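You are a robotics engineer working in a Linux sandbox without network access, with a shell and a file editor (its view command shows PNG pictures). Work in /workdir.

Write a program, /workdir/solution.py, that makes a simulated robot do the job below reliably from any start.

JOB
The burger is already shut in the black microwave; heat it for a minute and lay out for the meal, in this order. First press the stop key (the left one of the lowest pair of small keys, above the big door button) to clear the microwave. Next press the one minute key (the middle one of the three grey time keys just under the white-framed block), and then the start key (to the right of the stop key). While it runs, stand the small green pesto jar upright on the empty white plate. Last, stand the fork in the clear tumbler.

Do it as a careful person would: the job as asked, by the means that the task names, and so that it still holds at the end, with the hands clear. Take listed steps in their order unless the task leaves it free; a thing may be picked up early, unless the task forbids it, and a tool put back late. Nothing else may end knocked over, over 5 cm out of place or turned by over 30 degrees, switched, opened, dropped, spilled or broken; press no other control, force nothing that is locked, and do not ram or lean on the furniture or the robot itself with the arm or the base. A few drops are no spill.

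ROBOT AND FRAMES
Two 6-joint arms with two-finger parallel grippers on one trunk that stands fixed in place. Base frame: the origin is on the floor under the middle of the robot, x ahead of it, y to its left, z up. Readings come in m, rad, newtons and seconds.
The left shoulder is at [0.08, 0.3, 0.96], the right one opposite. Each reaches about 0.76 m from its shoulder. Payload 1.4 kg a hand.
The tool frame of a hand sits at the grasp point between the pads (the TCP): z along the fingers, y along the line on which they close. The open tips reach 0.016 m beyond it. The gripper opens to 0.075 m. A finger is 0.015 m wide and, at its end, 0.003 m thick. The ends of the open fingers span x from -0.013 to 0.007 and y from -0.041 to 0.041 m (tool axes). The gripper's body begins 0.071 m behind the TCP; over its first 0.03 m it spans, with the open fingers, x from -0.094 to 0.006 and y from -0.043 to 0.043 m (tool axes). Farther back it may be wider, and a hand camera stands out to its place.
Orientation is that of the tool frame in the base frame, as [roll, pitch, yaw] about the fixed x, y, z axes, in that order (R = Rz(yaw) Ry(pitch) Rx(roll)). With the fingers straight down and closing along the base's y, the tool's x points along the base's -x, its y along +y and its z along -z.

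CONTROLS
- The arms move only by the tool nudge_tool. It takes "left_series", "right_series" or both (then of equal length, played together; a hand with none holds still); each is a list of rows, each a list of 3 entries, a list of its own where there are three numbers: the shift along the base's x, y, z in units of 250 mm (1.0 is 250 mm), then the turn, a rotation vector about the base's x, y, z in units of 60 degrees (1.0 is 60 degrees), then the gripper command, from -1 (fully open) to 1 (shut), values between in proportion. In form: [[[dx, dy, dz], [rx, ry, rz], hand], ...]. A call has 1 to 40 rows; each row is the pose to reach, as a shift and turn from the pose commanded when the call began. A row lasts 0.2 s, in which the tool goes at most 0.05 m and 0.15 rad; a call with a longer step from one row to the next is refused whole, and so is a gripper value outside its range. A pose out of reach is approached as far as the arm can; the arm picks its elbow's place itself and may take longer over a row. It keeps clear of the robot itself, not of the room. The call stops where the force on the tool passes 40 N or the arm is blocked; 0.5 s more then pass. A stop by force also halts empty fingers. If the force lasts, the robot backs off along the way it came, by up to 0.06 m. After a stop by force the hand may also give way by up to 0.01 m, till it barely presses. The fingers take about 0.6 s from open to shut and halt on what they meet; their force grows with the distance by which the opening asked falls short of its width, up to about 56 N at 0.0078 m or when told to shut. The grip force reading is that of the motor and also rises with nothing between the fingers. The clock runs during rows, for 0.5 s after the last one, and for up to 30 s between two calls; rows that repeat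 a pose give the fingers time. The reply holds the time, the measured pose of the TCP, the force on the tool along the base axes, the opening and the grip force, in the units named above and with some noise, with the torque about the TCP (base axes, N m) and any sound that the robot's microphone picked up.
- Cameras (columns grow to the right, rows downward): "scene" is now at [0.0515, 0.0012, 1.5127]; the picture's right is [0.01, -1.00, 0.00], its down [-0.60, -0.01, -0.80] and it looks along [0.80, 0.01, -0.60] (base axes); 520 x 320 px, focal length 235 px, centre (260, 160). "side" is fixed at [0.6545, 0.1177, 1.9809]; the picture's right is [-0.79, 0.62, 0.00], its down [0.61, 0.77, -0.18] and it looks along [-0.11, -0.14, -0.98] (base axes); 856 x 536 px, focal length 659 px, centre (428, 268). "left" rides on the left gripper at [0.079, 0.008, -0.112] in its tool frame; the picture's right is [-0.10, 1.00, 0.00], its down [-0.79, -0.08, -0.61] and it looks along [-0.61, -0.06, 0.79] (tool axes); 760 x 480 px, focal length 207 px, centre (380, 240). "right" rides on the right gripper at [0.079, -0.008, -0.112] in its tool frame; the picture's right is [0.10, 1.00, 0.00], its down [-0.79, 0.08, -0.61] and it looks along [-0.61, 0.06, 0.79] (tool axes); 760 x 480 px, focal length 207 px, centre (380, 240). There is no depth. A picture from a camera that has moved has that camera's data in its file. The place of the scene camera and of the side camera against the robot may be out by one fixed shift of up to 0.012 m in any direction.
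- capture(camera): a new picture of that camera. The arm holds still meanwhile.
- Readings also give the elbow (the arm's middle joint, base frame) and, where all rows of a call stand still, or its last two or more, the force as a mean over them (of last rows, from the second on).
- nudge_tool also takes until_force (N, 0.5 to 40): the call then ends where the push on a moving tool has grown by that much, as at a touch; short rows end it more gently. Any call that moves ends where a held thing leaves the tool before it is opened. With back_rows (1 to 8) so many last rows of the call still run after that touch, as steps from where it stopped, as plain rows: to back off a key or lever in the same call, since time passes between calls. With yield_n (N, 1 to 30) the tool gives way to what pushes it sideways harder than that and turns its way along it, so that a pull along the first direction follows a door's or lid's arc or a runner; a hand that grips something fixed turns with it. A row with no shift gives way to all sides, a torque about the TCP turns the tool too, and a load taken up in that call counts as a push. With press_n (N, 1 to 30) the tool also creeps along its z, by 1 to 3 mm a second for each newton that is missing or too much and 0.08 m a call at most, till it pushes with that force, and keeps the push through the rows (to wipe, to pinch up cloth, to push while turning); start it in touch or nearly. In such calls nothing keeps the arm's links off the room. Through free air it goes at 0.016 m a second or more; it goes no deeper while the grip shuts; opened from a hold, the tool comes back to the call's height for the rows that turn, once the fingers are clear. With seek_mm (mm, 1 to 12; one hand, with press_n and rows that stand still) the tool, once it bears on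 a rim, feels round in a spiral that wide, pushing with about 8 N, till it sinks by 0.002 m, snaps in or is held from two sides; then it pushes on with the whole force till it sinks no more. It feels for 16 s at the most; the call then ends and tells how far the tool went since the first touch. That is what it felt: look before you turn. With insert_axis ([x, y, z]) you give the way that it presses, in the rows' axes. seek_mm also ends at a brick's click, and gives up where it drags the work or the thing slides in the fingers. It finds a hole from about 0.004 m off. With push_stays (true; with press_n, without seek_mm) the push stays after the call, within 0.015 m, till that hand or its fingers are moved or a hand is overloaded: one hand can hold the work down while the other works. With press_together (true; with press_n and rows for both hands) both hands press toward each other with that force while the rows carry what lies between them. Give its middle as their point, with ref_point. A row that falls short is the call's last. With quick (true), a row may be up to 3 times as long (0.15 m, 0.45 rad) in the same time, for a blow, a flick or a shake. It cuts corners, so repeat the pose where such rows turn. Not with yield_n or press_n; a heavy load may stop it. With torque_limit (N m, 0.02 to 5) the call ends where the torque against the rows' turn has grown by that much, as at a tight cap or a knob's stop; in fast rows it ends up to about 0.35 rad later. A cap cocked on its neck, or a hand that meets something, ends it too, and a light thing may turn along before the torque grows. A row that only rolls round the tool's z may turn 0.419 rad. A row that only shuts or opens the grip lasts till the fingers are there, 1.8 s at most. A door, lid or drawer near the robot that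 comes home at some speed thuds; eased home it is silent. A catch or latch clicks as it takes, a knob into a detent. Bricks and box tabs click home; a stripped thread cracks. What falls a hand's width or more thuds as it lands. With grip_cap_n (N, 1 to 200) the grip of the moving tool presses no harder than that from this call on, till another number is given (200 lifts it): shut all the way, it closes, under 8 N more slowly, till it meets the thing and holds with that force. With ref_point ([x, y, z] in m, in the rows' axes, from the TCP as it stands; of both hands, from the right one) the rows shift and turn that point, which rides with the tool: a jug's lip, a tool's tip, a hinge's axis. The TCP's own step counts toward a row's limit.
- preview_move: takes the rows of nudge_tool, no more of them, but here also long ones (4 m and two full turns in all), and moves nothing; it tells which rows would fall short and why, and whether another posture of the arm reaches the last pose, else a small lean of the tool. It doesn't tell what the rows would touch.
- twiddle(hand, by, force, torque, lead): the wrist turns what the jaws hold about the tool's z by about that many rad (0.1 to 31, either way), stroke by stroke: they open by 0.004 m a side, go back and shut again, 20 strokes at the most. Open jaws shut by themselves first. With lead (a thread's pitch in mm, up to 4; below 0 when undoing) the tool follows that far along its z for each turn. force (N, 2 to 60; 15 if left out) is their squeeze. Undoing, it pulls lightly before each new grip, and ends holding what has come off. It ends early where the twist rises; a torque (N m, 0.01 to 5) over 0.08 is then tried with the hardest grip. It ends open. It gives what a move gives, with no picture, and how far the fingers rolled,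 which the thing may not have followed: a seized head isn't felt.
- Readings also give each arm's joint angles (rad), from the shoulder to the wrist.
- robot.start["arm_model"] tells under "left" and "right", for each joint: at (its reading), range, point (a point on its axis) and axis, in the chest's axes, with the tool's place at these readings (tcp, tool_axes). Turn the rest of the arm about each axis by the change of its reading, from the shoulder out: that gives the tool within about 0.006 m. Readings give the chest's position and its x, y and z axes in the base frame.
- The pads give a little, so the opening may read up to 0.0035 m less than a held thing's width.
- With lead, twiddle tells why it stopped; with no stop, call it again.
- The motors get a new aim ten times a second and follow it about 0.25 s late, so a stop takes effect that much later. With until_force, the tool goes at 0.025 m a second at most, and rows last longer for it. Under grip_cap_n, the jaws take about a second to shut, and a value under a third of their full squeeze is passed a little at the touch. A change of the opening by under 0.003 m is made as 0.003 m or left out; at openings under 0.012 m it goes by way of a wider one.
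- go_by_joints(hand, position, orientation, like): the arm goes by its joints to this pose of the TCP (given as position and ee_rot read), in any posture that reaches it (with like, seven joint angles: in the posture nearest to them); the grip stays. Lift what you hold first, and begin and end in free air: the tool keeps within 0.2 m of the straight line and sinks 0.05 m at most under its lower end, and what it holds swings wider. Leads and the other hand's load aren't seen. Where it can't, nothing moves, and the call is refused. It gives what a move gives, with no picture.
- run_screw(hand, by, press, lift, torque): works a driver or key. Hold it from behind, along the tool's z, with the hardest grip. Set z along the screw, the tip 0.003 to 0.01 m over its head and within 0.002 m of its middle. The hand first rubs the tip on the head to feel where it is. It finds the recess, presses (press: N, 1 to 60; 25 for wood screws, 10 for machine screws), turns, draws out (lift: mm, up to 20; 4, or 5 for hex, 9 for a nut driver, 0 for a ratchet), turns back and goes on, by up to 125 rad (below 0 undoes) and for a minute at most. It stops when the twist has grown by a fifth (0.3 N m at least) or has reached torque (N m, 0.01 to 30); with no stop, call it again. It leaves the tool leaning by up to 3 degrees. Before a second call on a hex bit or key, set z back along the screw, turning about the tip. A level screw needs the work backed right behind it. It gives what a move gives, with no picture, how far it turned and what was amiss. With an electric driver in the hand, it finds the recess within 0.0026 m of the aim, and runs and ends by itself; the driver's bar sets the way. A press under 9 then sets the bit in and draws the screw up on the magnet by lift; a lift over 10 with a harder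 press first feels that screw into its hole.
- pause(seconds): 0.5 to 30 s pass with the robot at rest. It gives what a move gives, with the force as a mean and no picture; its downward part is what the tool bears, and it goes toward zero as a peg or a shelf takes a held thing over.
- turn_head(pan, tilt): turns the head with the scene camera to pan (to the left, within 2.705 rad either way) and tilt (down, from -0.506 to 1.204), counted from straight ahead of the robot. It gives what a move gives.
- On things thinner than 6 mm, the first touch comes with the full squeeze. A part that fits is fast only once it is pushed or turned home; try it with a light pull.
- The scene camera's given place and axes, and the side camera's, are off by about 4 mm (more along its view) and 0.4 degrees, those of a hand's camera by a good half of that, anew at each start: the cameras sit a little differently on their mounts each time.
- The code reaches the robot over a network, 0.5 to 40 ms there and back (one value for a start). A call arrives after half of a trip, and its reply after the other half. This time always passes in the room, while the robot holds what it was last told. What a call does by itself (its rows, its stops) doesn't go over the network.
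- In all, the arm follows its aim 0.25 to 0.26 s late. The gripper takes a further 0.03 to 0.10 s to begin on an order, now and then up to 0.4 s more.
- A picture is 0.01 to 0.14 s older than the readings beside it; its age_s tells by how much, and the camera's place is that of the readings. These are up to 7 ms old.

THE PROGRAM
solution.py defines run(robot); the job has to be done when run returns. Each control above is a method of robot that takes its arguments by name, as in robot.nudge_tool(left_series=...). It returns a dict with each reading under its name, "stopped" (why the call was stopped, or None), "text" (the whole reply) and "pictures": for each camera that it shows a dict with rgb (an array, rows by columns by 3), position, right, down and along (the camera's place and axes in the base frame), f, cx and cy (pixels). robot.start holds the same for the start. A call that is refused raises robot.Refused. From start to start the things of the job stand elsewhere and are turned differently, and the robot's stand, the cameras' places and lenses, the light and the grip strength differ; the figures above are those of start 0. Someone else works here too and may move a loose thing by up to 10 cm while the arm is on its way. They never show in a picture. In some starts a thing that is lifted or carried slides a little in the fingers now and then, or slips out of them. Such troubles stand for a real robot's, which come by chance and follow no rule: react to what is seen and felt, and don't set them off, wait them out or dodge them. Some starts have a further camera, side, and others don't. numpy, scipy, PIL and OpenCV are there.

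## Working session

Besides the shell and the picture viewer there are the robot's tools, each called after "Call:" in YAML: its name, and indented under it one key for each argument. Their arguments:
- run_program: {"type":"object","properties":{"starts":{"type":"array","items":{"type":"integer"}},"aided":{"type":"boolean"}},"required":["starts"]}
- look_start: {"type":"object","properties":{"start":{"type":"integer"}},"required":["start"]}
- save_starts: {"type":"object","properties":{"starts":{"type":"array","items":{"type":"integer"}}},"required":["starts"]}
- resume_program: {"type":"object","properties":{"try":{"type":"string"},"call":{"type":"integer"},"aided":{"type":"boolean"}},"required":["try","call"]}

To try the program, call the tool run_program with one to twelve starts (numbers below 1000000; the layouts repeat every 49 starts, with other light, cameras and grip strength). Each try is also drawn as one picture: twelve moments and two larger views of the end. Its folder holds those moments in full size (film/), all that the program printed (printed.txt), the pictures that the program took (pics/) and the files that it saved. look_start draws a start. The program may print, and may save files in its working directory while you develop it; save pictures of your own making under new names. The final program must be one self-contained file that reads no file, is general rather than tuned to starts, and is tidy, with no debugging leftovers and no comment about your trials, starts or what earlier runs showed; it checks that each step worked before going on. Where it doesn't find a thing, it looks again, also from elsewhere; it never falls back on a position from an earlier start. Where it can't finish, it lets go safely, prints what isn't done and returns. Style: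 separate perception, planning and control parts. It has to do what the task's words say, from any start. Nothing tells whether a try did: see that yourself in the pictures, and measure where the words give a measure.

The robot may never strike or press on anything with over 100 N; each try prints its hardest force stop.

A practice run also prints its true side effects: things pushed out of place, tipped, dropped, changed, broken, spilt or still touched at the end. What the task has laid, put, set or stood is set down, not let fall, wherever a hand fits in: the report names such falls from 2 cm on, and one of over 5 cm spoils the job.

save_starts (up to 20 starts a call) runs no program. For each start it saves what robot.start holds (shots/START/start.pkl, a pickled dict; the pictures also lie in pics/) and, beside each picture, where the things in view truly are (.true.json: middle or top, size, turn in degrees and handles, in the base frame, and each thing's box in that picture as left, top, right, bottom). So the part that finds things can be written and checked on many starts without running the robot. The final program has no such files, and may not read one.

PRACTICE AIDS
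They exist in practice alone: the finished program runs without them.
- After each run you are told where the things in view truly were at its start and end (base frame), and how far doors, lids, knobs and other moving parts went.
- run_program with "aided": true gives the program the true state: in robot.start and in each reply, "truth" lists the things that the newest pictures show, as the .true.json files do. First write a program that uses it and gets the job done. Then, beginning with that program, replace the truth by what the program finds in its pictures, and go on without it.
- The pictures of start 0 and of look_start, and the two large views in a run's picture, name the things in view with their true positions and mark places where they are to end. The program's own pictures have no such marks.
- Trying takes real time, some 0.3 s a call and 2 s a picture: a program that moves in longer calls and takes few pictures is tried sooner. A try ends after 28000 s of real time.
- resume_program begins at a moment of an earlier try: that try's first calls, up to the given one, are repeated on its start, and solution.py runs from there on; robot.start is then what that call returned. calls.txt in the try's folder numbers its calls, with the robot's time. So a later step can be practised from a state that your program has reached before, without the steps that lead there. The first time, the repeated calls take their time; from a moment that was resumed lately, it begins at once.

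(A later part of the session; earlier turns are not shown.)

```bash
cd /workdir; ls; wc -l src/*.py; cat build.py; cat src/a_head.py; cat src/d_plan.py
```

```text
build.py
dev
m1.png
m2.png
pics
runs
shots
solution.py
src
src_ctx2
src_ctx3
src_ctx4
start0
   87 src/a_head.py
  462 src/b_things.py
  148 src/c_panel.py
  294 src/d_plan.py
  591 src/e_control.py
 1582 total
import sys,glob
s=''.join(open(f).read() for f in sorted(glob.glob('/workdir/src/*.py')))
for a in sys.argv[1:]:
    if a.endswith('.py'): s+='\n'+open(a).read()
if 'final' not in sys.argv: s+=open('/workdir/dev/spy.py').read()
open('/workdir/solution.py','w').write(s); compile(s,'s','exec')
"""Heat the burger for a minute, stand the pesto jar on the plate and the fork in the tumbler.

The file has four parts: geometry, perception (pictures to places), planning (places to hand
poses and paths) and control (the moves, and the steps of the job with their checks).
Lengths are in metres unless a name or comment says mm; headings and pitches are in degrees.
"""
from contextlib import suppress
from dataclasses import dataclass, replace
from functools import cache, cached_property, partial
from itertools import product
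from typing import Callable, NamedTuple

import cv2
import numpy as np
from scipy.optimize import least_squares
from scipy.spatial.transform import Rotation

# ======================================================================================
# Geometry
# ======================================================================================

UP = np.array([0.0, 0.0, 1.0])
COUNTER = 0.90          # height of the counter top
PLATE_FLOOR = 0.009     # of the plate's flat middle, over the counter
TUMBLER_FLOOR = 0.011
TUMBLER_RIM = 0.092
FINGERTIP = 0.016       # beyond the TCP
FULL_OPENING = 0.075


def turn(vector):
    return Rotation.from_rotvec(vector).as_matrix()


def turn_between(first, second):
    return Rotation.from_matrix(second @ np.swapaxes(first, -1, -2)).as_rotvec()


def level(heading):
    """The level unit vector with this heading."""
    return np.array([np.cos(np.radians(heading)), np.sin(np.radians(heading)), 0.0])


def heading_of(vector):
    return np.degrees(np.arctan2(vector[..., 1], vector[..., 0]))


def at_height(place, z):
    return np.array([place[0], place[1], z])


def apart(first, second):
    """Distance as seen from above."""
    return np.linalg.norm((first - second)[..., :2], axis=-1)


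def tool_axes(heading, pitch, roll=0.0):
    """Fingers toward the heading and pitched down; at roll 0 the camera is under them."""
    return Rotation.from_euler("ZYZ", [heading, 90 + pitch, roll], degrees=True).as_matrix()


class Pose(NamedTuple):
    position: np.ndarray
    axes: np.ndarray

    def shifted(self, shift):
        return Pose(self.position + shift, self.axes)

    def backed(self, distance):
        """Drawn back along the fingers."""
        return self.shifted(-distance * self.axes[:, 2])

    def carry(self, points):
        """Points given in tool axes, in the base frame."""
        return self.position + points @ self.axes.T

    def local(self, points):
        return (points - self.position) @ self.axes

    def then(self, other):
        """The pose that is `other` as seen from this one."""
        return Pose(self.carry(other.position), self.axes @ other.axes)

    def seen_from(self, other):
        return Pose(other.local(self.position), other.axes.T @ self.axes)


# ======================================================================================
# Planning
# ======================================================================================

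class Setback(Exception):
    """Something didn't go as planned; the step may start over."""


class Kinematics:
    """One arm's six moving joints, for reach checks and for paths that are straight in the joints."""
    JOINTS = [0, 1, 3, 4, 5, 6]

    def __init__(self, start, side):
        model, chest = start["arm_model"][side], np.array(start["chest position"])
        self.zero, self.limits, points, axes = (np.array(model[key], float)[self.JOINTS] for key in ("at", "range", "point", "axis"))
        self.points, self.axes = points + chest, axes / np.linalg.norm(axes, axis=1, keepdims=True)
        self.tool = Pose(model["tcp"] + chest, Rotation.from_matrix(np.array(model["tool_axes"]).T).as_matrix())

    def forward(self, angles):
        """For rows of joint angles: the TCP, the tool axes, and the joints' points and axes."""
        turned, shift, points, axes = np.tile(np.eye(3), (len(angles), 1, 1)), np.zeros((len(angles), 3)), [], []
        for point, axis, change in zip(self.points, self.axes, (angles - self.zero).T):
            points.append(turned @ point + shift)
            axes.append(turned @ axis)
            turned = turned @ turn(np.outer(change, axis))
            shift = points[-1] - turned @ point
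        return turned @ self.tool.position + shift, turned @ self.tool.axes, np.stack(points, 1), np.stack(axes, 1)

    def solve(self, poses):
        """Joint angles for each pose, and whether they reach it with some play left."""
        positions, orientations = (np.array(part) for part in zip(*poses))
        angles = np.tile([0, 0.3, 1.6, 0.3, 1.57, 0], (len(poses), 1))
        for _ in range(25):
            tcp, tool, points, axes = self.forward(angles)
            error = np.c_[positions - tcp, 0.2 * turn_between(tool, orientations)]
            rates = np.concatenate([np.cross(axes, tcp[:, None] - points), 0.2 * axes], 2)
            step = np.linalg.solve(rates @ rates.transpose(0, 2, 1) + 1e-4 * np.eye(6), rates @ error[..., None])[..., 0]
            step /= np.maximum(1, 2 * np.abs(step).max(axis=1, keepdims=True))
            angles = np.clip(angles + step, *self.limits.T)
        play = np.minimum(angles - self.limits[:, 0], self.limits[:, 1] - angles).min(axis=1)
        return angles, (np.linalg.norm(error, axis=1) < 1e-3) & (play > 0.06) & (angles[:, 2] > 0.5)

    def reaches(self, choices):
        """For each choice, a list of poses, whether all of them are in reach."""
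        return self.solve([pose for poses in choices for pose in poses])[1].reshape(len(choices), -1).all(axis=1)

    def heading_to(self, place):
        return heading_of(place - self.points[0])

    def distance_to(self, place):
        return apart(place, self.points[0])

    def wrist(self, poses):
        """Points round the joint at the forearm's end, which the tool's pose alone doesn't fix."""
        ball = np.vstack([arc(52 * np.cos(angle), 52 * np.sin(angle), 13) for angle in (0, -0.6, -1.2)]) / 1000
        return (self.forward(self.solve(poses)[0])[2][:, 3, None] + ball).reshape(-1, 3)

    def overhead(self, start, end, points):
        """A path that lifts these points of the hand over all loose things, swings across and comes down."""
        first, last = self.solve([start, end])[0]
        raised = np.linspace(first, last, 12)
        for _ in range(3):
            tcp, axes, joints, _ = self.forward(raised)
            lowest = tcp[:, 2] + (axes[:, 2] @ points.T).min(axis=1)
            raised[:, 1] -= np.maximum(0, CLEAR_HEIGHT - lowest) / apart(tcp, joints[:, 1])
        corners = np.vstack([first, raised, last])
        tcp, axes = self.forward(corners)[:2]
        rows = np.r_[0, rows_needed(np.diff(tcp, axis=0), turn_between(axes[:-1], axes[1:]), 0.049).cumsum()]
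        marks = np.linspace(0, rows[-1], int(1.05 * rows[-1]) + 2)[1:]
        stops = map(Pose, *self.forward(np.column_stack([np.interp(marks, rows, joint) for joint in corners.T]))[:2])
        return straight(start, *stops, step=0.049)


def rows_needed(shift, turning, step):
    return np.maximum(np.linalg.norm(shift, axis=-1) / step, np.linalg.norm(turning, axis=-1) / 0.149)


def straight(start, *stops, step=0.04):
    """Poses along straight lines from the start through the stops."""
    path = []
    for begin, end in zip((start, *stops), stops):
        shift, turning = end.position - begin.position, turn_between(begin.axes, end.axes)
        parts = np.linspace(0, 1, int(0.999 * rows_needed(shift, turning, step)) + 2)[1:]
        path += [Pose(begin.position + shift * part, turn(turning * part) @ begin.axes) for part in parts]
    return path


def hand_points(opening):
    """Points on the outside of the fingers, the gripper's body, the camera and the wrist."""
    fingers = [(x, side * (500 * opening + out), z) for side in (-1, 1)
               for x, out, z in ((0, 4, 16), (5, 12, -17), (-25, 12, -17), (6, 22, -55), (-30, 22, -55), (-65, 22, -60))]
    body = list(product((-94, -60, -27, 6), (-43, 0, 43), (-71, -101)))
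    camera = list(product((35, 65, 95), (-20, 20), (-98, -126)))
    wrist = [(-44 + x, y, z) for x, y, _ in arc(38, 0, 7) for z in (-150, -200)]
    return np.array(fingers + body + camera + wrist) / 1000


class Obstacle(NamedTuple):
    foot: np.ndarray
    radius: float
    height: float


def swept(poses, opening):
    return np.vstack([pose.carry(hand_points(opening)) for pose in poses])


def clearance(points, obstacles):
    gaps = [(apart(points, foot) - radius, points[:, 2] - foot[2] - height) for foot, radius, height in obstacles]
    return min(np.where(np.minimum(*gap) > 0, np.hypot(*gap), np.maximum(*gap)).min() for gap in gaps)


def crowding(points, obstacles):
    """The cost of having these points of the robot close to the obstacles."""
    return 3000 * max(0.0, 0.025 - clearance(points, obstacles))


def cheapest(kinematics, choices, what):
    """Of (cost, poses, plan) choices, the plan of the cheapest whose poses are all in reach."""
    choices = sorted(choices, key=lambda choice: choice[0])
    for first in range(0, len(choices), 40):
        batch = choices[first:first + 40]
        reached = kinematics.reaches([poses for _, poses, _ in batch])
        if reached.any():
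            return batch[reached.argmax()][2]
    raise Setback(f"{what} is out of reach")


CLEAR_HEIGHT = COUNTER + 0.13
CAMERA = np.array([0.079, 0.0, -0.112])
WRIST = np.array([-0.044, 0.0, -0.24])
KEY_TIP = np.array([0.002, 0.0, 0.0165])
JAR_GRIP_DEPTH = 0.008      # the jar's axis lies this far behind the TCP
JAR_CARRY = 0.042           # its foot over the counter: clear of the plate's rim, and no long fall
JAR_LIFT = 0.075 * UP       # as commanded; the soft arm hangs lower
JAR_HULL = np.vstack([arc(31, 0, 9), arc(31, 90, 9)]) / 1000
FORK_OPENING = 0.032


def tip_pose(point, axes):
    return Pose(point - axes @ KEY_TIP, axes)


def key_approach(panel, key, axes):
    """From above to just before a key."""
    u, v = KEYS[key]
    return [tip_pose(panel.point(u, height, -gap), axes) for height, gap in ((min(v, 25), 40), (v - 6, 34), (v, 27))]


def key_sweep(kinematics, panel, key, axes):
    """Points of the hand and the wrist on their way to the key."""
    poses = key_approach(panel, key, axes) + [tip_pose(panel.point(*KEYS[key]), axes)]
    return np.vstack([swept(poses, 0), kinematics.wrist(poses)])


def key_axes(panel, pitch, roll):
    """From the left, and with the camera beside the fingers."""
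    return tool_axes(heading_of(panel.axes[2]) - 16, pitch, roll)


def plan_key_axes(kinematics, panel, key, obstacles):
    """Tool axes for a key, and the room they leave. Fingers skid least with the wrist low, but it has to clear the things.

    The panel is truly upright, so its seeming tilt is the error of the hand's readings.
    """
    upright, choices = upright_panel(panel.origin, heading_of(panel.axes[2])), []
    for pitch, roll in product(range(8, 21, 3), (95, 75, 60)):
        room = clearance(key_sweep(kinematics, upright, key, key_axes(panel, pitch, roll)), obstacles)
        axes = panel.axes.T @ upright.axes @ key_axes(panel, pitch, roll)
        choices.append((pitch - 0.25 * roll - 1200 * min(room, 0.025), [tip_pose(panel.point(*KEYS[key], 10), axes)], (axes, room)))
    return cheapest(kinematics, choices, f"the {key} key")


def plan_spare_spot(kinematics, panel, jar, bareness_at):
    """A bare spot beside the jar where it is out of the wrist's way to the keys."""
    points = np.vstack([key_sweep(kinematics, panel, key, key_axes(panel, 11, 95)) for key in KEYS])
    spots = [jar + (x, y, 0) for x in (0, -0.03, -0.06) for y in np.arange(-0.24, 0.25, 0.02)]
    return min(spots, key=lambda spot: 100 * apart(spot, jar) - 400 * min(bareness_at(spot), 0.85) + crowding(points, [Obstacle(spot, 0.04, 0.09)]))


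def key_stroke(start, panel, reach):
    """One push by `reach` mm and back; it rises by as much as the fingers would skid down under a high wrist."""
    rise = -0.07 * (start.axes @ WRIST * 1000) @ panel.axes[1] - 2
    marks = [(0, reach - 3), (rise, reach), (rise, reach), (rise + 4, reach - 10), (rise + 10, reach - 20), (rise + 20, reach - 32)]
    return [start.shifted(np.array([0, -up, inward]) @ panel.axes / 1000) for up, inward in marks]


def plan_overview(kinematics, place):
    """A pose from which the hand's camera shows the counter round this place."""
    choices, outward = [], kinematics.heading_to(place)
    for pitch, distance in product(range(45, 91, 5), (0.34, 0.38)):
        axes = tool_axes(outward, pitch)
        camera = place - distance * tool_axes(outward, pitch - 10)[:, 2]
        pose = Pose(camera - axes @ CAMERA, axes)
        choices.append((abs(pitch - 75) + 100 * (0.38 - distance), [pose], pose))
    return cheapest(kinematics, choices, "a view of the counter")


def jar_pose(foot, axes):
    """The grip: well below the jar's shoulder, as far as that leaves the camera clear of the counter."""
    height = np.clip(0.027 - axes[2] @ (0.095, 0, -0.098), 0.037, 0.05)
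    return Pose(foot + height * UP + JAR_GRIP_DEPTH * axes[:, 2], axes)


def jar_overlook(foot, axes):
    return jar_pose(foot, axes).backed(0.13).shifted(0.045 * UP)


def plan_jar_grip(kinematics, jar, plate, obstacles):
    """Tool axes with which the jar can be both taken and stood on the plate."""
    choices, outward = [], kinematics.heading_to(plate)
    for pitch, swerve, short in product((30, 33, 36, 39, 42, 46, 52, 60), (0, -15, 15, -30, 30), (0, 0.012, 0.025)):
        axes = tool_axes(kinematics.heading_to(jar) + swerve, pitch)
        grip, over_plate = jar_pose(jar, axes), jar_pose(plate - short * level(outward), tool_axes(outward, pitch))
        poses = [grip, jar_overlook(jar, axes), grip.backed(0.09), grip.shifted(JAR_LIFT), over_plate.shifted(JAR_LIFT)]
        cost = abs(pitch - 42) + abs(swerve) + 800 * short + crowding(swept(poses[:3], FULL_OPENING), obstacles)
        choices.append((cost, poses, axes))
    return cheapest(kinematics, choices, "the jar or the plate")


def plan_set_down(kinematics, held, spot, obstacles):
    """The pose that stands the jar, which has the pose `held` in tool axes, on this spot or a little short of it."""
    choices, outward = [], kinematics.heading_to(spot)
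    for swerve, short in product((0, -15, 15, -30, 30), (0, 0.006, 0.012, 0.018, 0.025, 0.032)):
        axes = turn(np.radians(outward + swerve - heading_of(held.axes[2])) * UP) @ held.axes.T
        pose = Pose(spot - short * level(outward) - axes @ held.position, axes)
        poses = [pose, pose.shifted(JAR_LIFT - PLATE_FLOOR * UP), pose.backed(0.08)]
        choices.append((abs(swerve) + 600 * short + crowding(swept(poses, FULL_OPENING), obstacles), poses, pose))
    return cheapest(kinematics, choices, "the jar's place")


@dataclass
class ForkGrip:
    """A way to take the fork; the end on the camera's side will go down into the tumbler."""
    tines_down: bool
    tilt: float     # of the fingers, along the fork and away from its lower end
    lean: float     # of the fingers, across the fork

    @property
    def along(self):
        return -0.033 if self.tines_down else 0.007

    def pose(self, fork):
        """With the fingertips on the counter."""
        low_end = level(fork.heading + (0 if self.tines_down else 180))
        upright = np.c_[low_end, np.cross(-UP, low_end), -UP]
        axes = upright @ Rotation.from_euler("XY", [self.lean, -self.tilt], degrees=True).as_matrix()
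        spot = fork.place + self.along * level(fork.heading) + 0.007 * UP
        return Pose(spot - (FINGERTIP - 0.007 / -axes[2, 2]) * axes[:, 2], axes)

    def overlook(self, fork, distance, outward=None):
        """Drawn back so that the camera sees all of the fork; with a heading, raised toward it for reach."""
        pose = self.pose(fork)
        if outward is not None:
            pose = Pose(pose.position, turn(np.radians(12) * level(outward - 90)) @ pose.axes)
        pose = pose.backed(distance)
        x, _, z = pose.local(fork.pose.carry(FORK_HULL)).T
        return pose.shifted(max(0.0, (x - 0.2 * z - 0.09).max()) * pose.axes[:, 0])


def plan_fork_grip(kinematics, fork, obstacles):
    choices, outward = [], kinematics.heading_to(fork.place)
    for tines_down, tilt, lean in product((True, False), range(-10, 36, 5), range(-30, 31, 5)):
        grip = ForkGrip(tines_down, tilt, lean)
        poses = [grip.pose(fork), grip.pose(fork).backed(0.04), grip.overlook(fork, 0.055), grip.overlook(fork, 0.12, outward)]
        cost = abs(tilt) + 1.5 * abs(lean) + 5 * (not tines_down) + crowding(swept(poses, FORK_OPENING), obstacles)
        choices.append((cost, poses, grip))
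    return cheapest(kinematics, choices, "the fork")


def tumbler_overlook(kinematics, tumbler):
    """Beside the tumbler, so that a held fork doesn't hide it."""
    heading = kinematics.heading_to(tumbler)
    return Pose(tumbler + 0.215 * UP - 0.07 * level(heading) + 0.07 * level(heading + 90), tool_axes(heading + 10, 45))


def plan_insertion(kinematics, outline, tumbler, obstacles):
    """Poses for the fork with this outline in tool axes: its end over the tumbler's middle, and on the floor."""
    run = outline[outline[:, 0].argmax()] - outline[outline[:, 0].argmin()]
    tilt = np.degrees(np.arctan2(-run[2], run[0]))
    choices = []
    for pitch, swerve in product(range(-16, 45, 4), (0, -15, 15, -30, 30)):
        axes = tool_axes(kinematics.heading_to(tumbler) + swerve, pitch)
        hanging = outline @ axes.T
        lowest = hanging[:, 2].min()
        inside, end = hanging[hanging[:, 2] < lowest + TUMBLER_RIM], hanging[hanging[:, 2] < lowest + 0.01]
        entry = Pose(tumbler + TUMBLER_RIM * UP - at_height(end.mean(axis=0), lowest), axes)
        rest = Pose(tumbler + TUMBLER_FLOOR * UP - at_height((inside.min(axis=0) + inside.max(axis=0)) / 2, lowest), axes)
        poses = [rest, entry.shifted(0.05 * UP), rest.backed(0.07)]
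        cost = 0.1 * (pitch + tilt - 18) ** 2 + abs(swerve) + crowding(swept(poses, 0.05), [*obstacles, Obstacle(tumbler, 1.0, 0.005)])
        choices.append((cost, poses, (entry, rest)))
    return cheapest(kinematics, choices, "the tumbler")
```

```bash
cd /workdir; sed -n 1,330p src/e_control.py
```

```text
# ======================================================================================
# Control: the robot
# ======================================================================================

class Machine:
    """The robot with its newest readings."""

    def __init__(self, robot):
        self.robot, self.readings = robot, robot.start
        self.left, self.right = Arm(self, "left"), Arm(self, "right")
        self.head = None

    @property
    def clock(self):
        return self.readings["clock"]

    def move(self, paths):
        """Plays a path for each of the given arms."""
        length = max(map(len, paths.values()))
        paths = {arm: path + path[-1:] * (length - len(path)) for arm, path in paths.items()}
        for first in range(0, length, 40):
            parts = {arm: path[first:first + 40] for arm, path in paths.items()}
            try:
                self.readings = self.robot.nudge_tool(**{f"{arm.side}_series": arm.rows(part) for arm, part in parts.items()})
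            except self.robot.Refused as refusal:
                raise Setback(f"a move was refused: {refusal}") from refusal
            stopped, short = self.readings["stopped"], "out of reach" in self.readings["text"]
            for arm, part in parts.items():
                if stopped or short:
                    arm.aim = arm.pose
                else:
                    arm.aim = part[-1]
                    arm.lag, arm.droop = arm.aim.position - arm.pose.position, arm.aim.axes @ arm.pose.axes.T
            if stopped or short and any(apart(arm.aim.position, path[-1].position) > 0.02 for arm, path in paths.items()):
                raise Setback(f"a move was cut short: {stopped or 'out of reach'}")

    def wait_until(self, clock):
        while self.clock < clock:
            self.readings = self.robot.pause(seconds=float(np.clip(clock - self.clock, 0.5, 30)))

    def heard(self, sound):
        return any(line.startswith("heard") and sound in line for line in self.readings["text"].splitlines())

    def picture(self, camera):
        return self.robot.capture(camera=camera)["pictures"][camera]

    def look(self, head=(0.0, 0.8)):
        """The head camera's picture with the head at this pan and tilt, less the arms."""
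        if head != self.head:
            self.readings, self.head = self.robot.turn_head(pan=head[0], tilt=head[1]), head
        view = View(self.picture("scene"))
        for arm in (self.left, self.right):
            for part in arm.parts():
                view.hide(part)
        return view


class Load(NamedTuple):
    """A thing in the hand."""
    pose: Pose              # in tool axes
    hull: np.ndarray        # points in its own axes
    finder: Callable        # finds that pose anew in the hand's picture
    taken_at: Pose          # the hand's pose when it took it
    ground: float           # the counter's height there, by this hand's readings

    @property
    def points(self):
        return self.pose.carry(self.hull)


class Arm:
    def __init__(self, machine, side):
        self.machine, self.side = machine, side
        self.kinematics = Kinematics(machine.robot.start, side)
        self.aim = self.pose            # the commanded pose
        self.lag = np.zeros(3)          # by how much the soft joints stay behind it
        self.droop = np.eye(3)          # the same for the turn
        self.opening = FULL_OPENING     # as commanded
        self.load = None
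        self.camera_offset = np.zeros(3)

    def reading(self, name):
        return self.machine.readings[f"{self.side}_{name}"]

    @property
    def pose(self):
        return Pose(np.array(self.reading("position")), Rotation.from_euler("xyz", self.reading("ee_rot")).as_matrix())

    @property
    def width(self):
        return self.reading("gripper_width")

    @property
    def holds(self):
        return self.load is not None and self.width > 0.002

    @property
    def parked(self):
        return np.linalg.norm(self.pose.position - PARK[self.side].position) < 0.05

    def parts(self):
        """Sets of points that span the gripper, the camera with its stalk, and the forearm."""
        points = self.pose.carry(hand_points(self.width))
        corners = 0.045 * np.vstack([np.eye(3), -np.eye(3)])
        return points[:36], points[36:48], np.vstack([points[48:], self.reading("elbow") + corners])

    def rows(self, path):
        grip = 1 - 2 * self.opening / FULL_OPENING
        return [[((pose.position - self.aim.position) / 0.25).tolist(),
                 (turn_between(self.aim.axes, pose.axes) / np.radians(60)).tolist(), grip] for pose in path]

    def follow(self, path):
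        self.machine.move({self: path})

    def go(self, *stops, step=0.04):
        self.follow(straight(self.aim, *stops, step=step))

    def route(self, pose):
        points = hand_points(self.opening)
        return self.kinematics.overhead(self.aim, pose, np.vstack([points, self.load.points]) if self.holds else points)

    def travel(self, pose):
        self.follow(self.route(pose))

    def shift(self, shift, step=0.04):
        self.go(self.aim.shifted(shift), step=step)

    def steer(self, pose, step=0.02):
        """Goes to the pose, allowing for the lag."""
        self.go(Pose(pose.position + self.lag, self.droop @ pose.axes), step=step)

    def settle(self, pose, within=0.003):
        for _ in range(2):
            if np.linalg.norm(pose.position - self.pose.position) > within:
                self.steer(pose)

    def lower(self, floor):
        """Sinks in short steps till the hand rests on something, which is expected near the height `floor`.

        Returns how far the command went on beyond the touch.
        """
        stalled = 0.0
        while stalled < (0.008 if self.pose.position[2] < floor + 0.012 else 0.03):
            before = self.pose.position[2]
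            if before < floor - 0.025:
                break
            step = np.clip(before - floor - 0.008, 0.006, 0.016)
            self.shift(-step * UP, step=0.006)
            sunk = before - self.pose.position[2]
            stalled = stalled + step - sunk if sunk < 0.6 * step else 0.0
        return stalled

    def set_down(self, floor):
        """Lowers the load till it stands, and eases off the push."""
        self.shift(self.lower(floor) * UP, step=0.01)

    def set_fingers(self, opening):
        self.opening, self.load = opening, None
        self.follow([self.aim] * 2)

    def grip(self, load, least, most):
        """Shuts on a thing whose width lies between least and most."""
        self.set_fingers(0.0)
        if not least < self.width < most:
            raise Setback("the fingers did not close on the thing")
        self.load = load

    def release(self):
        """Opens just enough to be free of anything between the fingers."""
        self.set_fingers(min(FULL_OPENING, self.width + 0.025) if self.width > self.opening + 0.002 else self.opening)

    def finger_look(self, picture):
        return (picture, *self.pose, self.width)

    def look(self, hide_load=True):
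        picture, pose = dict(self.machine.picture(self.side)), self.pose
        picture["position"] = picture["position"] + pose.axes @ self.camera_offset
        view = hand_view(picture, *pose, self.width)
        if self.holds and hide_load:
            view.hide(pose.carry(self.load.points))
        return view

    def check_hold(self):
        """Allows for a slide of the load between the pads."""
        self.load = self.load._replace(pose=self.load.finder(self.look(hide_load=False), self.pose, self.load.pose))


# ======================================================================================
# Control: the job
# ======================================================================================

PARK = {"left": Pose(np.array([0.16, 0.58, 1.15]), tool_axes(70, 40)),
        "right": Pose(np.array([0.30, -0.33, 1.20]), tool_axes(0, 5))}
HEAD_POSES = [(0.0, 0.8), (-0.35, 0.6), (0.35, 0.85)]
LOOKOUTS = {"left": [(0.45, 0.27), (0.55, 0.15), (0.42, 0.08)], "right": [(0.47, -0.22), (0.52, -0.05)]}
SHAPES = {"jar": jar_shape, "plate": plate_shape, "tumbler": tumbler_shape}
SIZES = {"jar": (0.03, 0.09), "plate": (0.1, 0.02), "tumbler": (0.04, TUMBLER_RIM)}
ENOUGH = {"jar": (0.42, 0.42), "plate": (0.45, 0.45), "tumbler": (0.29, 0.4), "fork": (0.4, 0.5)}    # scores: head, hand
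ATTEMPTS = 5


class Job:
    def __init__(self, robot):
        self.machine = Machine(robot)
        self.arms = self.left, self.right = self.machine.left, self.machine.right
        self.known = {}         # where each thing was last seen
        self.panel = None
        self.keyed = False      # whether a time may have been entered
        self.started = None     # when the microwave began to run
        self.spare_spot = None  # where the jar waits if it is in the way of the keys
        self.tines_down = None  # how the fork went into the tumbler

    # ---- looking

    def spot(self, view, name, near=None, reach=0.14, z=COUNTER):
        """The thing in this picture, or None."""
        if name == "fork":
            sighting = find_fork(view, self.known["tumbler"], near, reach)
        else:
            sighting = find_round(view, SHAPES[name], near, reach, z)
        if sighting.score < ENOUGH[name][view.pivot is not None]:
            return None
        self.known[name] = at_height(sighting.place, COUNTER)
        return sighting

    def search(self, arm, name, first=()):
        """Looks for the thing with a hand's camera, at these places and then all over its side."""
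        for place in [*first, *(at_height(lookout, COUNTER) for lookout in LOOKOUTS[arm.side])]:
            arm.travel(plan_overview(arm.kinematics, place))
            sighting = self.spot(arm.look(), name, place, 0.16)
            if sighting:
                return sighting
        return None

    def survey(self, name):
        """Finds the thing anew, with the head camera or else with the hands'."""
        if any(self.spot(self.machine.look(head), name) for head in HEAD_POSES):
            return
        for arm in self.arms[::-1] if name in ("jar", "plate") else self.arms:
            if not arm.holds:
                sighting = self.search(arm, name)
                self.park(arm)
                if sighting:
                    return
        raise Setback(f"the {name} is not to be seen")

    def glance(self, name):
        return self.spot(self.machine.look(), name, self.known[name])

    def obstacles(self, *names):
        return [Obstacle(self.known[name], *SIZES[name]) for name in names]

    # ---- getting ready, and clear

    def park(self, *arms):
        self.machine.move({arm: arm.route(PARK[arm.side]) for arm in arms})

    def get_ready(self):
        start = self.machine.robot.start
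        looks = {arm: [arm.finger_look(start["pictures"][arm.side])] for arm in self.arms}
        self.park(*self.arms)
        for arm in self.arms:
            arm.camera_offset = camera_offset(looks[arm] + [arm.finger_look(self.machine.picture(arm.side))])[0]
        for name in ("plate", "jar", "tumbler"):
            self.survey(name)

    def withdraw(self, arm):
        """Takes an empty hand out from between the things."""
        if arm.parked:
            return
        with suppress(Setback):
            arm.release()
            if arm.pose.position[2] < CLEAR_HEIGHT + 0.05:
                arm.steer(arm.pose.backed(0.06))
        with suppress(Setback):
            self.park(arm)

    def put_back(self, arm):
        with suppress(Setback):
            arm.travel(arm.load.taken_at.shifted(0.04 * UP))
            arm.set_down(arm.load.taken_at.position[2])
        arm.release()

    def attempt(self, step):
        """Runs a step, and after a setback clears the empty hands and starts over."""
        for tries_left in reversed(range(ATTEMPTS)):
            try:
                return step()
            except Setback as setback:
                print(f"Setback: {setback}.")
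                for arm in self.arms:
                    if arm.holds and not tries_left:
                        self.put_back(arm)
                    if not arm.holds:
                        self.withdraw(arm)
                if not tries_left:
                    raise

    # ---- the microwave

    def see_panel(self):
        """Brings the panel's place up to date and tells the minutes on its display."""
        for _ in range(4):
            view, before = self.right.look(), self.panel
            panel = track_panel(view, before)
            jump = np.linalg.norm(panel.origin - before.origin)
            if panel.score > 0.5 and jump < 0.12:
                self.panel = panel
                if jump < 0.02:
                    return read_minutes(view, panel)
        self.panel = None
        raise Setback("the microwave's keys are not to be seen")

    def face_panel(self):
        if self.panel is None:
            panels = (find_panel(self.machine.look(head)) for head in HEAD_POSES)
            self.panel = next((panel for panel in panels if panel and panel.score > 0.35), None)
        if self.panel is None:
            raise Setback("the microwave's panel is not to be seen")
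        arm = self.right
        arm.opening = 0.0
        heading = arm.kinematics.heading_to(self.panel.origin)
        arm.travel(tip_pose(self.panel.origin - 0.14 * level(heading) + 0.05 * UP, tool_axes(heading - 20, 20, 95)))
        self.see_panel()

    def key_plan(self, key):
        return plan_key_axes(self.right.kinematics, self.panel, key, self.obstacles("jar", "plate"))

    def make_room(self):
        """Faces the keys; if the jar stands in the wrist's way to them, it is put aside first."""
```

```bash
cd /workdir; sed -n 331,600p src/e_control.py; cat dev/spy.py
```

```text
        arm = self.right
        if not arm.holds:
            self.survey("jar")
            self.face_panel()
            if min(self.key_plan(key)[1] for key in ("stop", "start")) > 0.014:
                return
            self.park(arm)
            self.spare_spot = plan_spare_spot(arm.kinematics, self.panel, self.known["jar"], partial(bareness, self.machine.look()))
            self.take_jar(arm)
        self.carry_jar(arm, self.spare_spot)
        self.set_jar_down(arm, at_height(self.spare_spot, arm.load.ground))
        if not self.spot(arm.look(), "jar", self.spare_spot):
            raise Setback("the jar is not seen standing where it was put aside")
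        self.face_panel()

    def push(self, key, depth):
        """Closes in on the key look by look and pushes it once, by `depth` mm; tells whether it clicked."""
        arm = self.right
        arm.go(*key_approach(self.panel, key, self.key_plan(key)[0]))
        for _ in range(8):
            if "leant on" in self.machine.readings["text"] or np.linalg.norm(arm.lag) > 0.045:
                raise Setback("the arm is held up on its way to the keys")
            self.see_panel()
            tip = self.panel.locate(arm.pose.carry(KEY_TIP))
            miss, gap = np.subtract(KEYS[key], tip[:2]) - (0, 1.2), -tip[2]
            if gap < 4.5:
                break
            arm.shift(np.r_[miss * (0.9 if gap > 8 else 0.5), 0.5 * gap] @ self.panel.axes / 1000, step=0.01)
        on_target = gap < 4.5 and (np.abs(miss) < (4.5, 3.5)).all()
        arm.follow(key_stroke(arm.aim, self.panel, gap + depth) if on_target else [arm.aim.backed(0.025)])
        return self.machine.heard("click")

    def leave_keys(self):
        self.right.go(tip_pose(self.panel.point(0, 10, -55), key_axes(self.panel, 14, 95)))

    def press(self, key, wanted=None):
        """Pushes the key, deeper each time, till it clicks or the display shows the wanted minutes."""
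        for depth in (3, 3, 4, 5, 6):
            clicked = self.push(key, depth)
            if clicked and wanted is None:
                return
            for _ in range(3 if wanted else 0):
                if self.see_panel() == wanted:
                    return
                self.leave_keys()
            if clicked:
                break
        raise Setback(f"the {key} key did not work")

    def start_microwave(self):
        self.make_room()
        self.press("stop")
        if self.keyed:      # a running microwave is only paused by the first press
            self.press("stop")
        self.keyed = True
        self.press("one minute", " 1")
        self.press("start", " 0")
        self.started = self.machine.clock
        self.leave_keys()

    # ---- the jar

    def take_jar(self, arm):
        """Closes in on the jar look by look, and grips it."""
        arm.opening = FULL_OPENING
        for _ in range(3):
            jar = self.known["jar"]
            axes = plan_jar_grip(arm.kinematics, jar, self.known["plate"], self.obstacles("plate", "tumbler"))
            arm.travel(jar_overlook(jar, axes))
            seen = self.spot(arm.look(), "jar", jar)
            if not seen:
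                break
            if apart(seen.place, jar) > 0.035:
                continue
            for distance, leash, enough in ((0.095, 0.008, 0.42), (0.055, 0.004, 0.25)):
                arm.steer(jar_pose(seen.place, axes).backed(distance))
                seen = track_round(arm.look(), jar_shape, seen.place, leash)
                if seen.score < enough:
                    arm.go(jar_overlook(jar, axes))
                    break
            else:
                arm.steer(jar_pose(seen.place, axes))
                arm.settle(jar_pose(seen.place, axes))
                held = seen.pose.seen_from(arm.pose)
                held = Pose(held.position * (1, 0, 1), held.axes)
                return arm.grip(Load(held, JAR_HULL, find_held_jar, arm.pose, seen.place[2]), 0.054, 0.066)
        raise Setback("the jar is not where it was")

    def carry_jar(self, arm, place):
        """Brings the jar low over the place; in short stretches, so that it drags nothing far if it slides down."""
        for _ in range(24):
            arm.check_hold()
            here, low = arm.pose, arm.load.ground + JAR_CARRY - arm.pose.carry(arm.load.pose.position)[2]
            goal = plan_set_down(arm.kinematics, arm.load.pose, at_height(place, arm.load.ground), self.obstacles("tumbler"))
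            if low > 0.014:
                arm.steer(here.shifted(low * UP), step=0.015)
            elif apart(here.position, goal.position) > 0.015:
                stop = straight(here, goal, step=0.06)[0]
                arm.steer(Pose(at_height(stop.position, goal.position[2] + JAR_CARRY), stop.axes), step=0.025)
            else:
                return
        raise Setback("the jar does not come along")

    def set_jar_down(self, arm, spot):
        pose = plan_set_down(arm.kinematics, arm.load.pose, spot, self.obstacles("tumbler"))
        arm.steer(pose.shifted(0.016 * UP))
        arm.set_down(pose.position[2])
        arm.release()
        arm.go(pose.backed(0.08), pose.backed(0.12).shifted(0.06 * UP))

    def place_jar(self, arm):
        """Carries the jar over the plate, makes sure of that, and sets it down in the middle."""
        for _ in range(3):
            if not self.glance("plate"):
                self.spot(arm.look(), "plate", self.known["plate"])
            self.carry_jar(arm, self.known["plate"])
            plate = track_round(arm.look(), plate_shape, self.known["plate"])
            if plate.score > 0.6 and apart(plate.place, self.known["plate"]) < 0.04:
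                self.known["plate"] = at_height(plate.place, COUNTER)
                return self.set_jar_down(arm, plate.place + PLATE_FLOOR * UP)
        raise Setback("the plate is not where it was")

    def jar_on_plate(self, view):
        jar = self.spot(view, "jar", self.known["plate"], z=COUNTER + PLATE_FLOOR)
        plate = self.spot(view, "plate", self.known["plate"])
        return bool(jar and plate and apart(jar.place, plate.place) < 0.045)

    def arm_for_jar(self):
        """The right arm, unless the jar or the plate is far off for it and nearer to the left."""
        left, right = (max(arm.kinematics.distance_to(self.known[name]) for name in ("jar", "plate")) for arm in self.arms)
        return self.left if right > max(0.6, left + 0.02) else self.right

    def stand_jar(self):
        arm = next((arm for arm in self.arms if arm.holds), None)
        if arm is None:
            if self.right.parked:
                if self.jar_on_plate(self.machine.look()):
                    return
                self.survey("jar")
            arm = self.arm_for_jar()
            if arm is self.left:
                self.park(self.right)
            self.take_jar(arm)
        self.place_jar(arm)
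        if not self.jar_on_plate(arm.look()):
            raise Setback("the jar is not seen standing on the plate")
        self.park(arm)

    # ---- the fork

    def follow_fork(self, arm, fork, leash):
        """The fork as the hand sees it now, or None if it doesn't lie as it did."""
        view = arm.look()
        seen = track_fork(view, fork, leash)
        rival = track_fork(view, find_fork(view, self.known["tumbler"], fork.place, 0.12))
        moved = rival.score > seen.score + 0.04 and apart(rival.place, seen.place) > 0.025
        return seen if seen.score > 0.68 and level(seen.heading) @ level(fork.heading) > 0.95 and not moved else None

    def take_fork(self, arm):
        """Closes in on the fork look by look, and grips it with the fingertips on the counter."""
        arm.opening = FORK_OPENING
        self.spot(self.machine.look(), "fork")
        for _ in range(3):
            fork = self.search(arm, "fork", [self.known["fork"]] if "fork" in self.known else [])
            if not fork:
                break
            grip = plan_fork_grip(arm.kinematics, fork, self.obstacles("tumbler", "jar", "plate"))
            arm.travel(grip.overlook(fork, 0.12, arm.kinematics.heading_to(fork.place)))
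            for leash, distance in ((0.01, 0.055), (0.006, 0.022), (0.002, 0.012)):
                fork = self.follow_fork(arm, fork, leash)
                if not fork:
                    break
                pose = grip.pose(fork)
                arm.steer(grip.overlook(fork, distance) if distance > 0.03 else pose.backed(distance))
            else:
                arm.lower(pose.position[2])
                arm.grip(Load(fork.pose.seen_from(pose), FORK_HULL, find_held_fork, pose, COUNTER), 0.003, 0.02)
                return arm.go(pose.backed(0.04), step=0.015)
        raise Setback("the fork is not to be seen")

    def check_fork(self, arm):
        """A fork that has swung in the fingers can't be aimed; it is laid down, to be taken anew."""
        before = arm.load.pose
        arm.check_hold()
        if np.linalg.norm(turn_between(before.axes, arm.load.pose.axes)) > 0.2:
            self.put_back(arm)
            raise Setback("the fork has swung in the fingers")

    def tumbler_stays(self, tumbler):
        if self.glance("tumbler") and apart(self.known["tumbler"], tumbler) > 0.035:
            raise Setback("the tumbler has been moved")
        self.known["tumbler"] = at_height(tumbler, COUNTER)

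    def place_fork(self, arm):
        """Hangs the fork over the tumbler, makes sure of that, and lowers it to the floor."""
        for _ in range(3):
            expected = self.known["tumbler"]
            arm.travel(tumbler_overlook(arm.kinematics, expected))
            self.check_fork(arm)
            tumbler = self.spot(arm.look(), "tumbler", expected)
            if not tumbler:
                self.survey("tumbler")
            elif apart(tumbler.place, expected) < 0.04:
                break
        else:
            raise Setback("the tumbler is not where it was")
        plan = partial(plan_insertion, arm.kinematics, tumbler=tumbler.place, obstacles=self.obstacles("jar", "plate"))
        arm.go(plan(arm.load.points)[0].shifted(0.04 * UP), step=0.03)
        self.check_fork(arm)
        entry, rest = plan(arm.load.points)
        arm.settle(entry.shifted(0.022 * UP))
        self.tumbler_stays(tumbler.place)
        arm.steer(entry.shifted(-0.025 * UP))
        arm.steer(rest.shifted(0.025 * UP))
        arm.set_down(rest.position[2])
        if abs(arm.pose.position[2] - rest.position[2]) > 0.022:
            raise Setback("the fork did not come to rest on the tumbler's floor")
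        self.tumbler_stays(tumbler.place)
        self.tines_down = arm.load.pose.axes[0, 0] > 0
        arm.set_fingers(0.05)
        arm.go(rest.backed(0.09).shifted(0.015 * UP), rest.backed(0.12).shifted(0.08 * UP))

    def fork_in_tumbler(self, arm):
        for distance in (0, 0.05):
            arm.travel(tumbler_overlook(arm.kinematics, self.known["tumbler"]).backed(distance))
            view = arm.look()
            tumbler = self.spot(view, "tumbler", self.known["tumbler"])
            if find_standing_fork(view, tumbler.place if tumbler else self.known["tumbler"], self.tines_down) > 0.6:
                return True
        return False

    def stand_fork(self):
        arm = self.left
        if not arm.holds:
            self.survey("tumbler")
            self.take_fork(arm)
        self.place_fork(arm)
        if not self.fork_in_tumbler(arm):
            raise Setback("the fork is not seen standing in the tumbler")
        self.park(arm)

    def finish(self):
        """Waits out the minute, and brings the jar back if it is then seen off the plate."""
        self.machine.wait_until(self.started + 60)
        view = self.machine.look()
        if not self.jar_on_plate(view) and self.spot(view, "jar") and apart(self.known["jar"], self.known["plate"]) > 0.07:
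            self.stand_jar()


def run(robot):
    job = Job(robot)
    steps = {"finding the things": job.get_ready, "starting the microwave": job.start_microwave,
             "standing the jar on the plate": job.stand_jar, "standing the fork in the tumbler": job.stand_fork,
             "waiting for the microwave": job.finish}
    for index, step in enumerate(steps.values()):
        try:
            job.attempt(step)
        except (Setback, robot.Refused) as trouble:
            print(f"Not done: {', '.join(list(steps)[index:])} ({trouble}).")
            return
    print("Done.")


# ---------------- dev only
import pickle as _pickle, time as _time, traceback as _tb, sys as _sys
_LOG = []; _OUT = []; _T = {}; _ARMS = {}
_ai = Arm.__init__
def _ai2(s, m, side): _ai(s, m, side); _ARMS[side] = s
Arm.__init__ = _ai2
def _say(*a): _OUT.append(' '.join(str(x) for x in a))
def _v(x, k=1000, f='%.0f'): return '(' + ' '.join(f % (k * y) for y in x) + ')'
class _Spy:
    def __init__(s, r): s._r = r; s.start = r.start; s.Refused = r.Refused; s.last = r.start; s._t(r.start)
    def _t(s, r, quiet=False):
        for x in r.get('truth') or []:
            if x['name'] in ('green pesto jar', 'side plate', 'tumbler', 'fork'):
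                o = _T.get(x['name'])
                if o and not (quiet and x['name'] == ('fork' if len(quiet[0].load.hull) > 20 else 'green pesto jar')) and np.linalg.norm(np.subtract(o['centre'], x['centre'])) > .004: _say('   TRUE', x['name'], _v(x['centre']), 'yaw', x.get('yaw'), 'tilt', x.get('tilt'), x.get('foot_top_z'))
                if not o or np.linalg.norm(np.subtract(o['centre'], x['centre'])) > .004: _T[x['name']] = x
    def __getattr__(s, n):
        def call(**k):
            r = getattr(s._r, n)(**k)
            fr = _sys._getframe(1); names = []
            while fr and len(names) < 9: names.append(fr.f_code.co_name); fr = fr.f_back
            tag = '/'.join([x for x in names[::-1] if x not in ('move', 'follow', 'go', 'shift', 'run', '_run', 'picture') and not x.startswith('<')][-2:])
            if n == 'capture':
                if 'heard' in r.get('text', ''): _say('   CAPTURE', [l for l in r['text'].split('\n') if 'heard' in l])
                s._t(r); _LOG.append(dict(tag=tag, cam=k['camera'], pic=r['pictures'][k['camera']], truth=dict(_T), last={a: b for a, b in s.last.items() if a not in ('pictures', 'truth')}, line=len(_OUT), load={h: (tuple(A.load.pose), A.load.hull) for h, A in _ARMS.items() if A.load is not None}))
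            else:
                s.last = r
                extra = [l[:330] for l in r['text'].split('\n') if l and not l.startswith(('left_', 'right_', 'chest', 'head ', 'clock', 'right joints', 'left joints', 'left_mean'))]
                o = '%.1f %s' % (r['clock'], tag)
                for h in ('left', 'right'):
                    if h + '_series' in k:
                        o += ' %s n%d d%s p%s F%s w%.0f' % (h[0].upper(), len(k[h + '_series']), _v(k[h + '_series'][-1][0], 250, '%.1f'), _v(r[h + '_position'], 1000, '%.1f'), _v(r[h + '_wrist_force'], 1), 1000 * r[h + '_gripper_width'])
                        A = _ARMS.get(h)
                        if A is not None:
                            o += ' lag%.0f' % (1000 * (r[h + '_position'][2] - A.aim.position[2]) - 250 * k[h + '_series'][-1][0][2])
                            if A.load is not None:
                                P = Pose(np.array(r[h + '_position']), Rotation.from_euler('xyz', r[h + '_ee_rot']).as_matrix())
                                for x in r.get('truth') or []:
                                    if x['name'] == ('fork' if len(A.load.hull) > 20 else 'green pesto jar'): o += ' in' + _v(P.local(np.array(x['centre']))) + ' tilt%s/p%.0f' % (x.get('tilt'), -np.degrees(np.arcsin(P.axes[2, 2])))
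                _say(o, *extra); s._t(r, [A for A in _ARMS.values() if A.load is not None and A.width > .002])
            return r
        return call
def _wrap(name, show):
    f = globals()[name]
    def g(*a, **k):
        r = f(*a, **k); t = show(r, *a, **k)
        if t: _say('   #%d' % (len(_LOG) - 1), name, t)
        return r
    globals()[name] = g
def _sight(r, n):
    t = _T.get(n); e = '' if not t else ' err' + _v(r.place[:2] - t['centre'][:2]) + (' %.0f' % ((r.heading - t['yaw'] + 180) % 360 - 180) if n == 'fork' else '')
    _LOG[-1].setdefault('seen', []).append((n, r.place, r.heading, r.score))
    return '%s %s %.2f %s%s%s' % (_LOG[-1]['cam'], n[-7:], r.score, _v(r.place), ' h%.0f' % r.heading if n == 'fork' else '', e)
_wrap('find_round', lambda r, v, m, *a, **k: _sight(r, {'jar_shape': 'green pesto jar', 'plate_shape': 'side plate', 'tumbler_shape': 'tumbler'}[m.__name__]))
_wrap('track_round', lambda r, v, m, *a, **k: _sight(r, {'jar_shape': 'green pesto jar', 'plate_shape': 'side plate', 'tumbler_shape': 'tumbler'}[m.__name__]))
_wrap('find_fork', lambda r, *a, **k: _sight(r, 'fork'))
_wrap('track_fork', lambda r, *a, **k: _sight(r, 'fork') if _sys._getframe(2).f_code.co_name != 'find_fork' else None)
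_rd = read_minutes
def read_minutes(*a):
    r = _rd(*a); _OUT[-1] += ' ' + repr(r); return r
_wrap('camera_offset', lambda r, *a: '%s %.2f' % (_v(r[0], 1000, '%.1f'), r[1]))
_wrap('plan_fork_grip', lambda r, *a: str(r))
_wrap('track_panel', lambda r, v, p: '%.2f tip%s' % (r.score, _v(r.locate(Pose(np.array(_S.last['right_position']), Rotation.from_euler('xyz', _S.last['right_ee_rot']).as_matrix()).carry(KEY_TIP)), 1, '%.1f')))
_wrap('find_standing_fork', lambda r, *a: '%.2f' % r)
_wrap('plan_key_axes', lambda r, *a: '%s %s room %.0f' % (a[2], _v(Rotation.from_matrix(r[0]).as_euler('ZYZ', degrees=True) - [0, 90, 0], 1), 1000 * r[1]))
_wrap('plan_spare_spot', lambda r, *a: '%s bare %.2f' % (_v(r), a[3](r)))
_wrap('find_held_jar', lambda r, v, H, h: r is not h and 'SLID by%s' % _v(r.seen_from(h).position))
_wrap('find_held_fork', lambda r, v, H, h: r is not h and 'SLID by%s rot%s' % (_v(r.position - h.position), _v(np.degrees(turn_between(h.axes, r.axes)), 1)))
_print = print
def print(*a):
    _say('PRINT', *a); _print(*[str(x)[:110] for x in a])
_run = run
def run(robot):
    global _S
    _S = _Spy(robot); _LOG.clear(); _OUT.clear(); _T.clear(); _S._t(robot.start)
    np.set_printoptions(precision=3, suppress=True, linewidth=200)
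    try: _run(_S)
    except Exception: _say('EXC ' + ' '.join(l.strip().split(', in ')[-1] for l in _tb.format_exc().split('\n') if 'File' in l) + ' ' + _tb.format_exc().strip().split('\n')[-1]); print(_tb.format_exc().strip().split('\n')[-1][:150])
    _pickle.dump(_LOG, open('log.pkl', 'wb')); open('log.txt', 'w').write('\n'.join(_OUT) + '\n')
```

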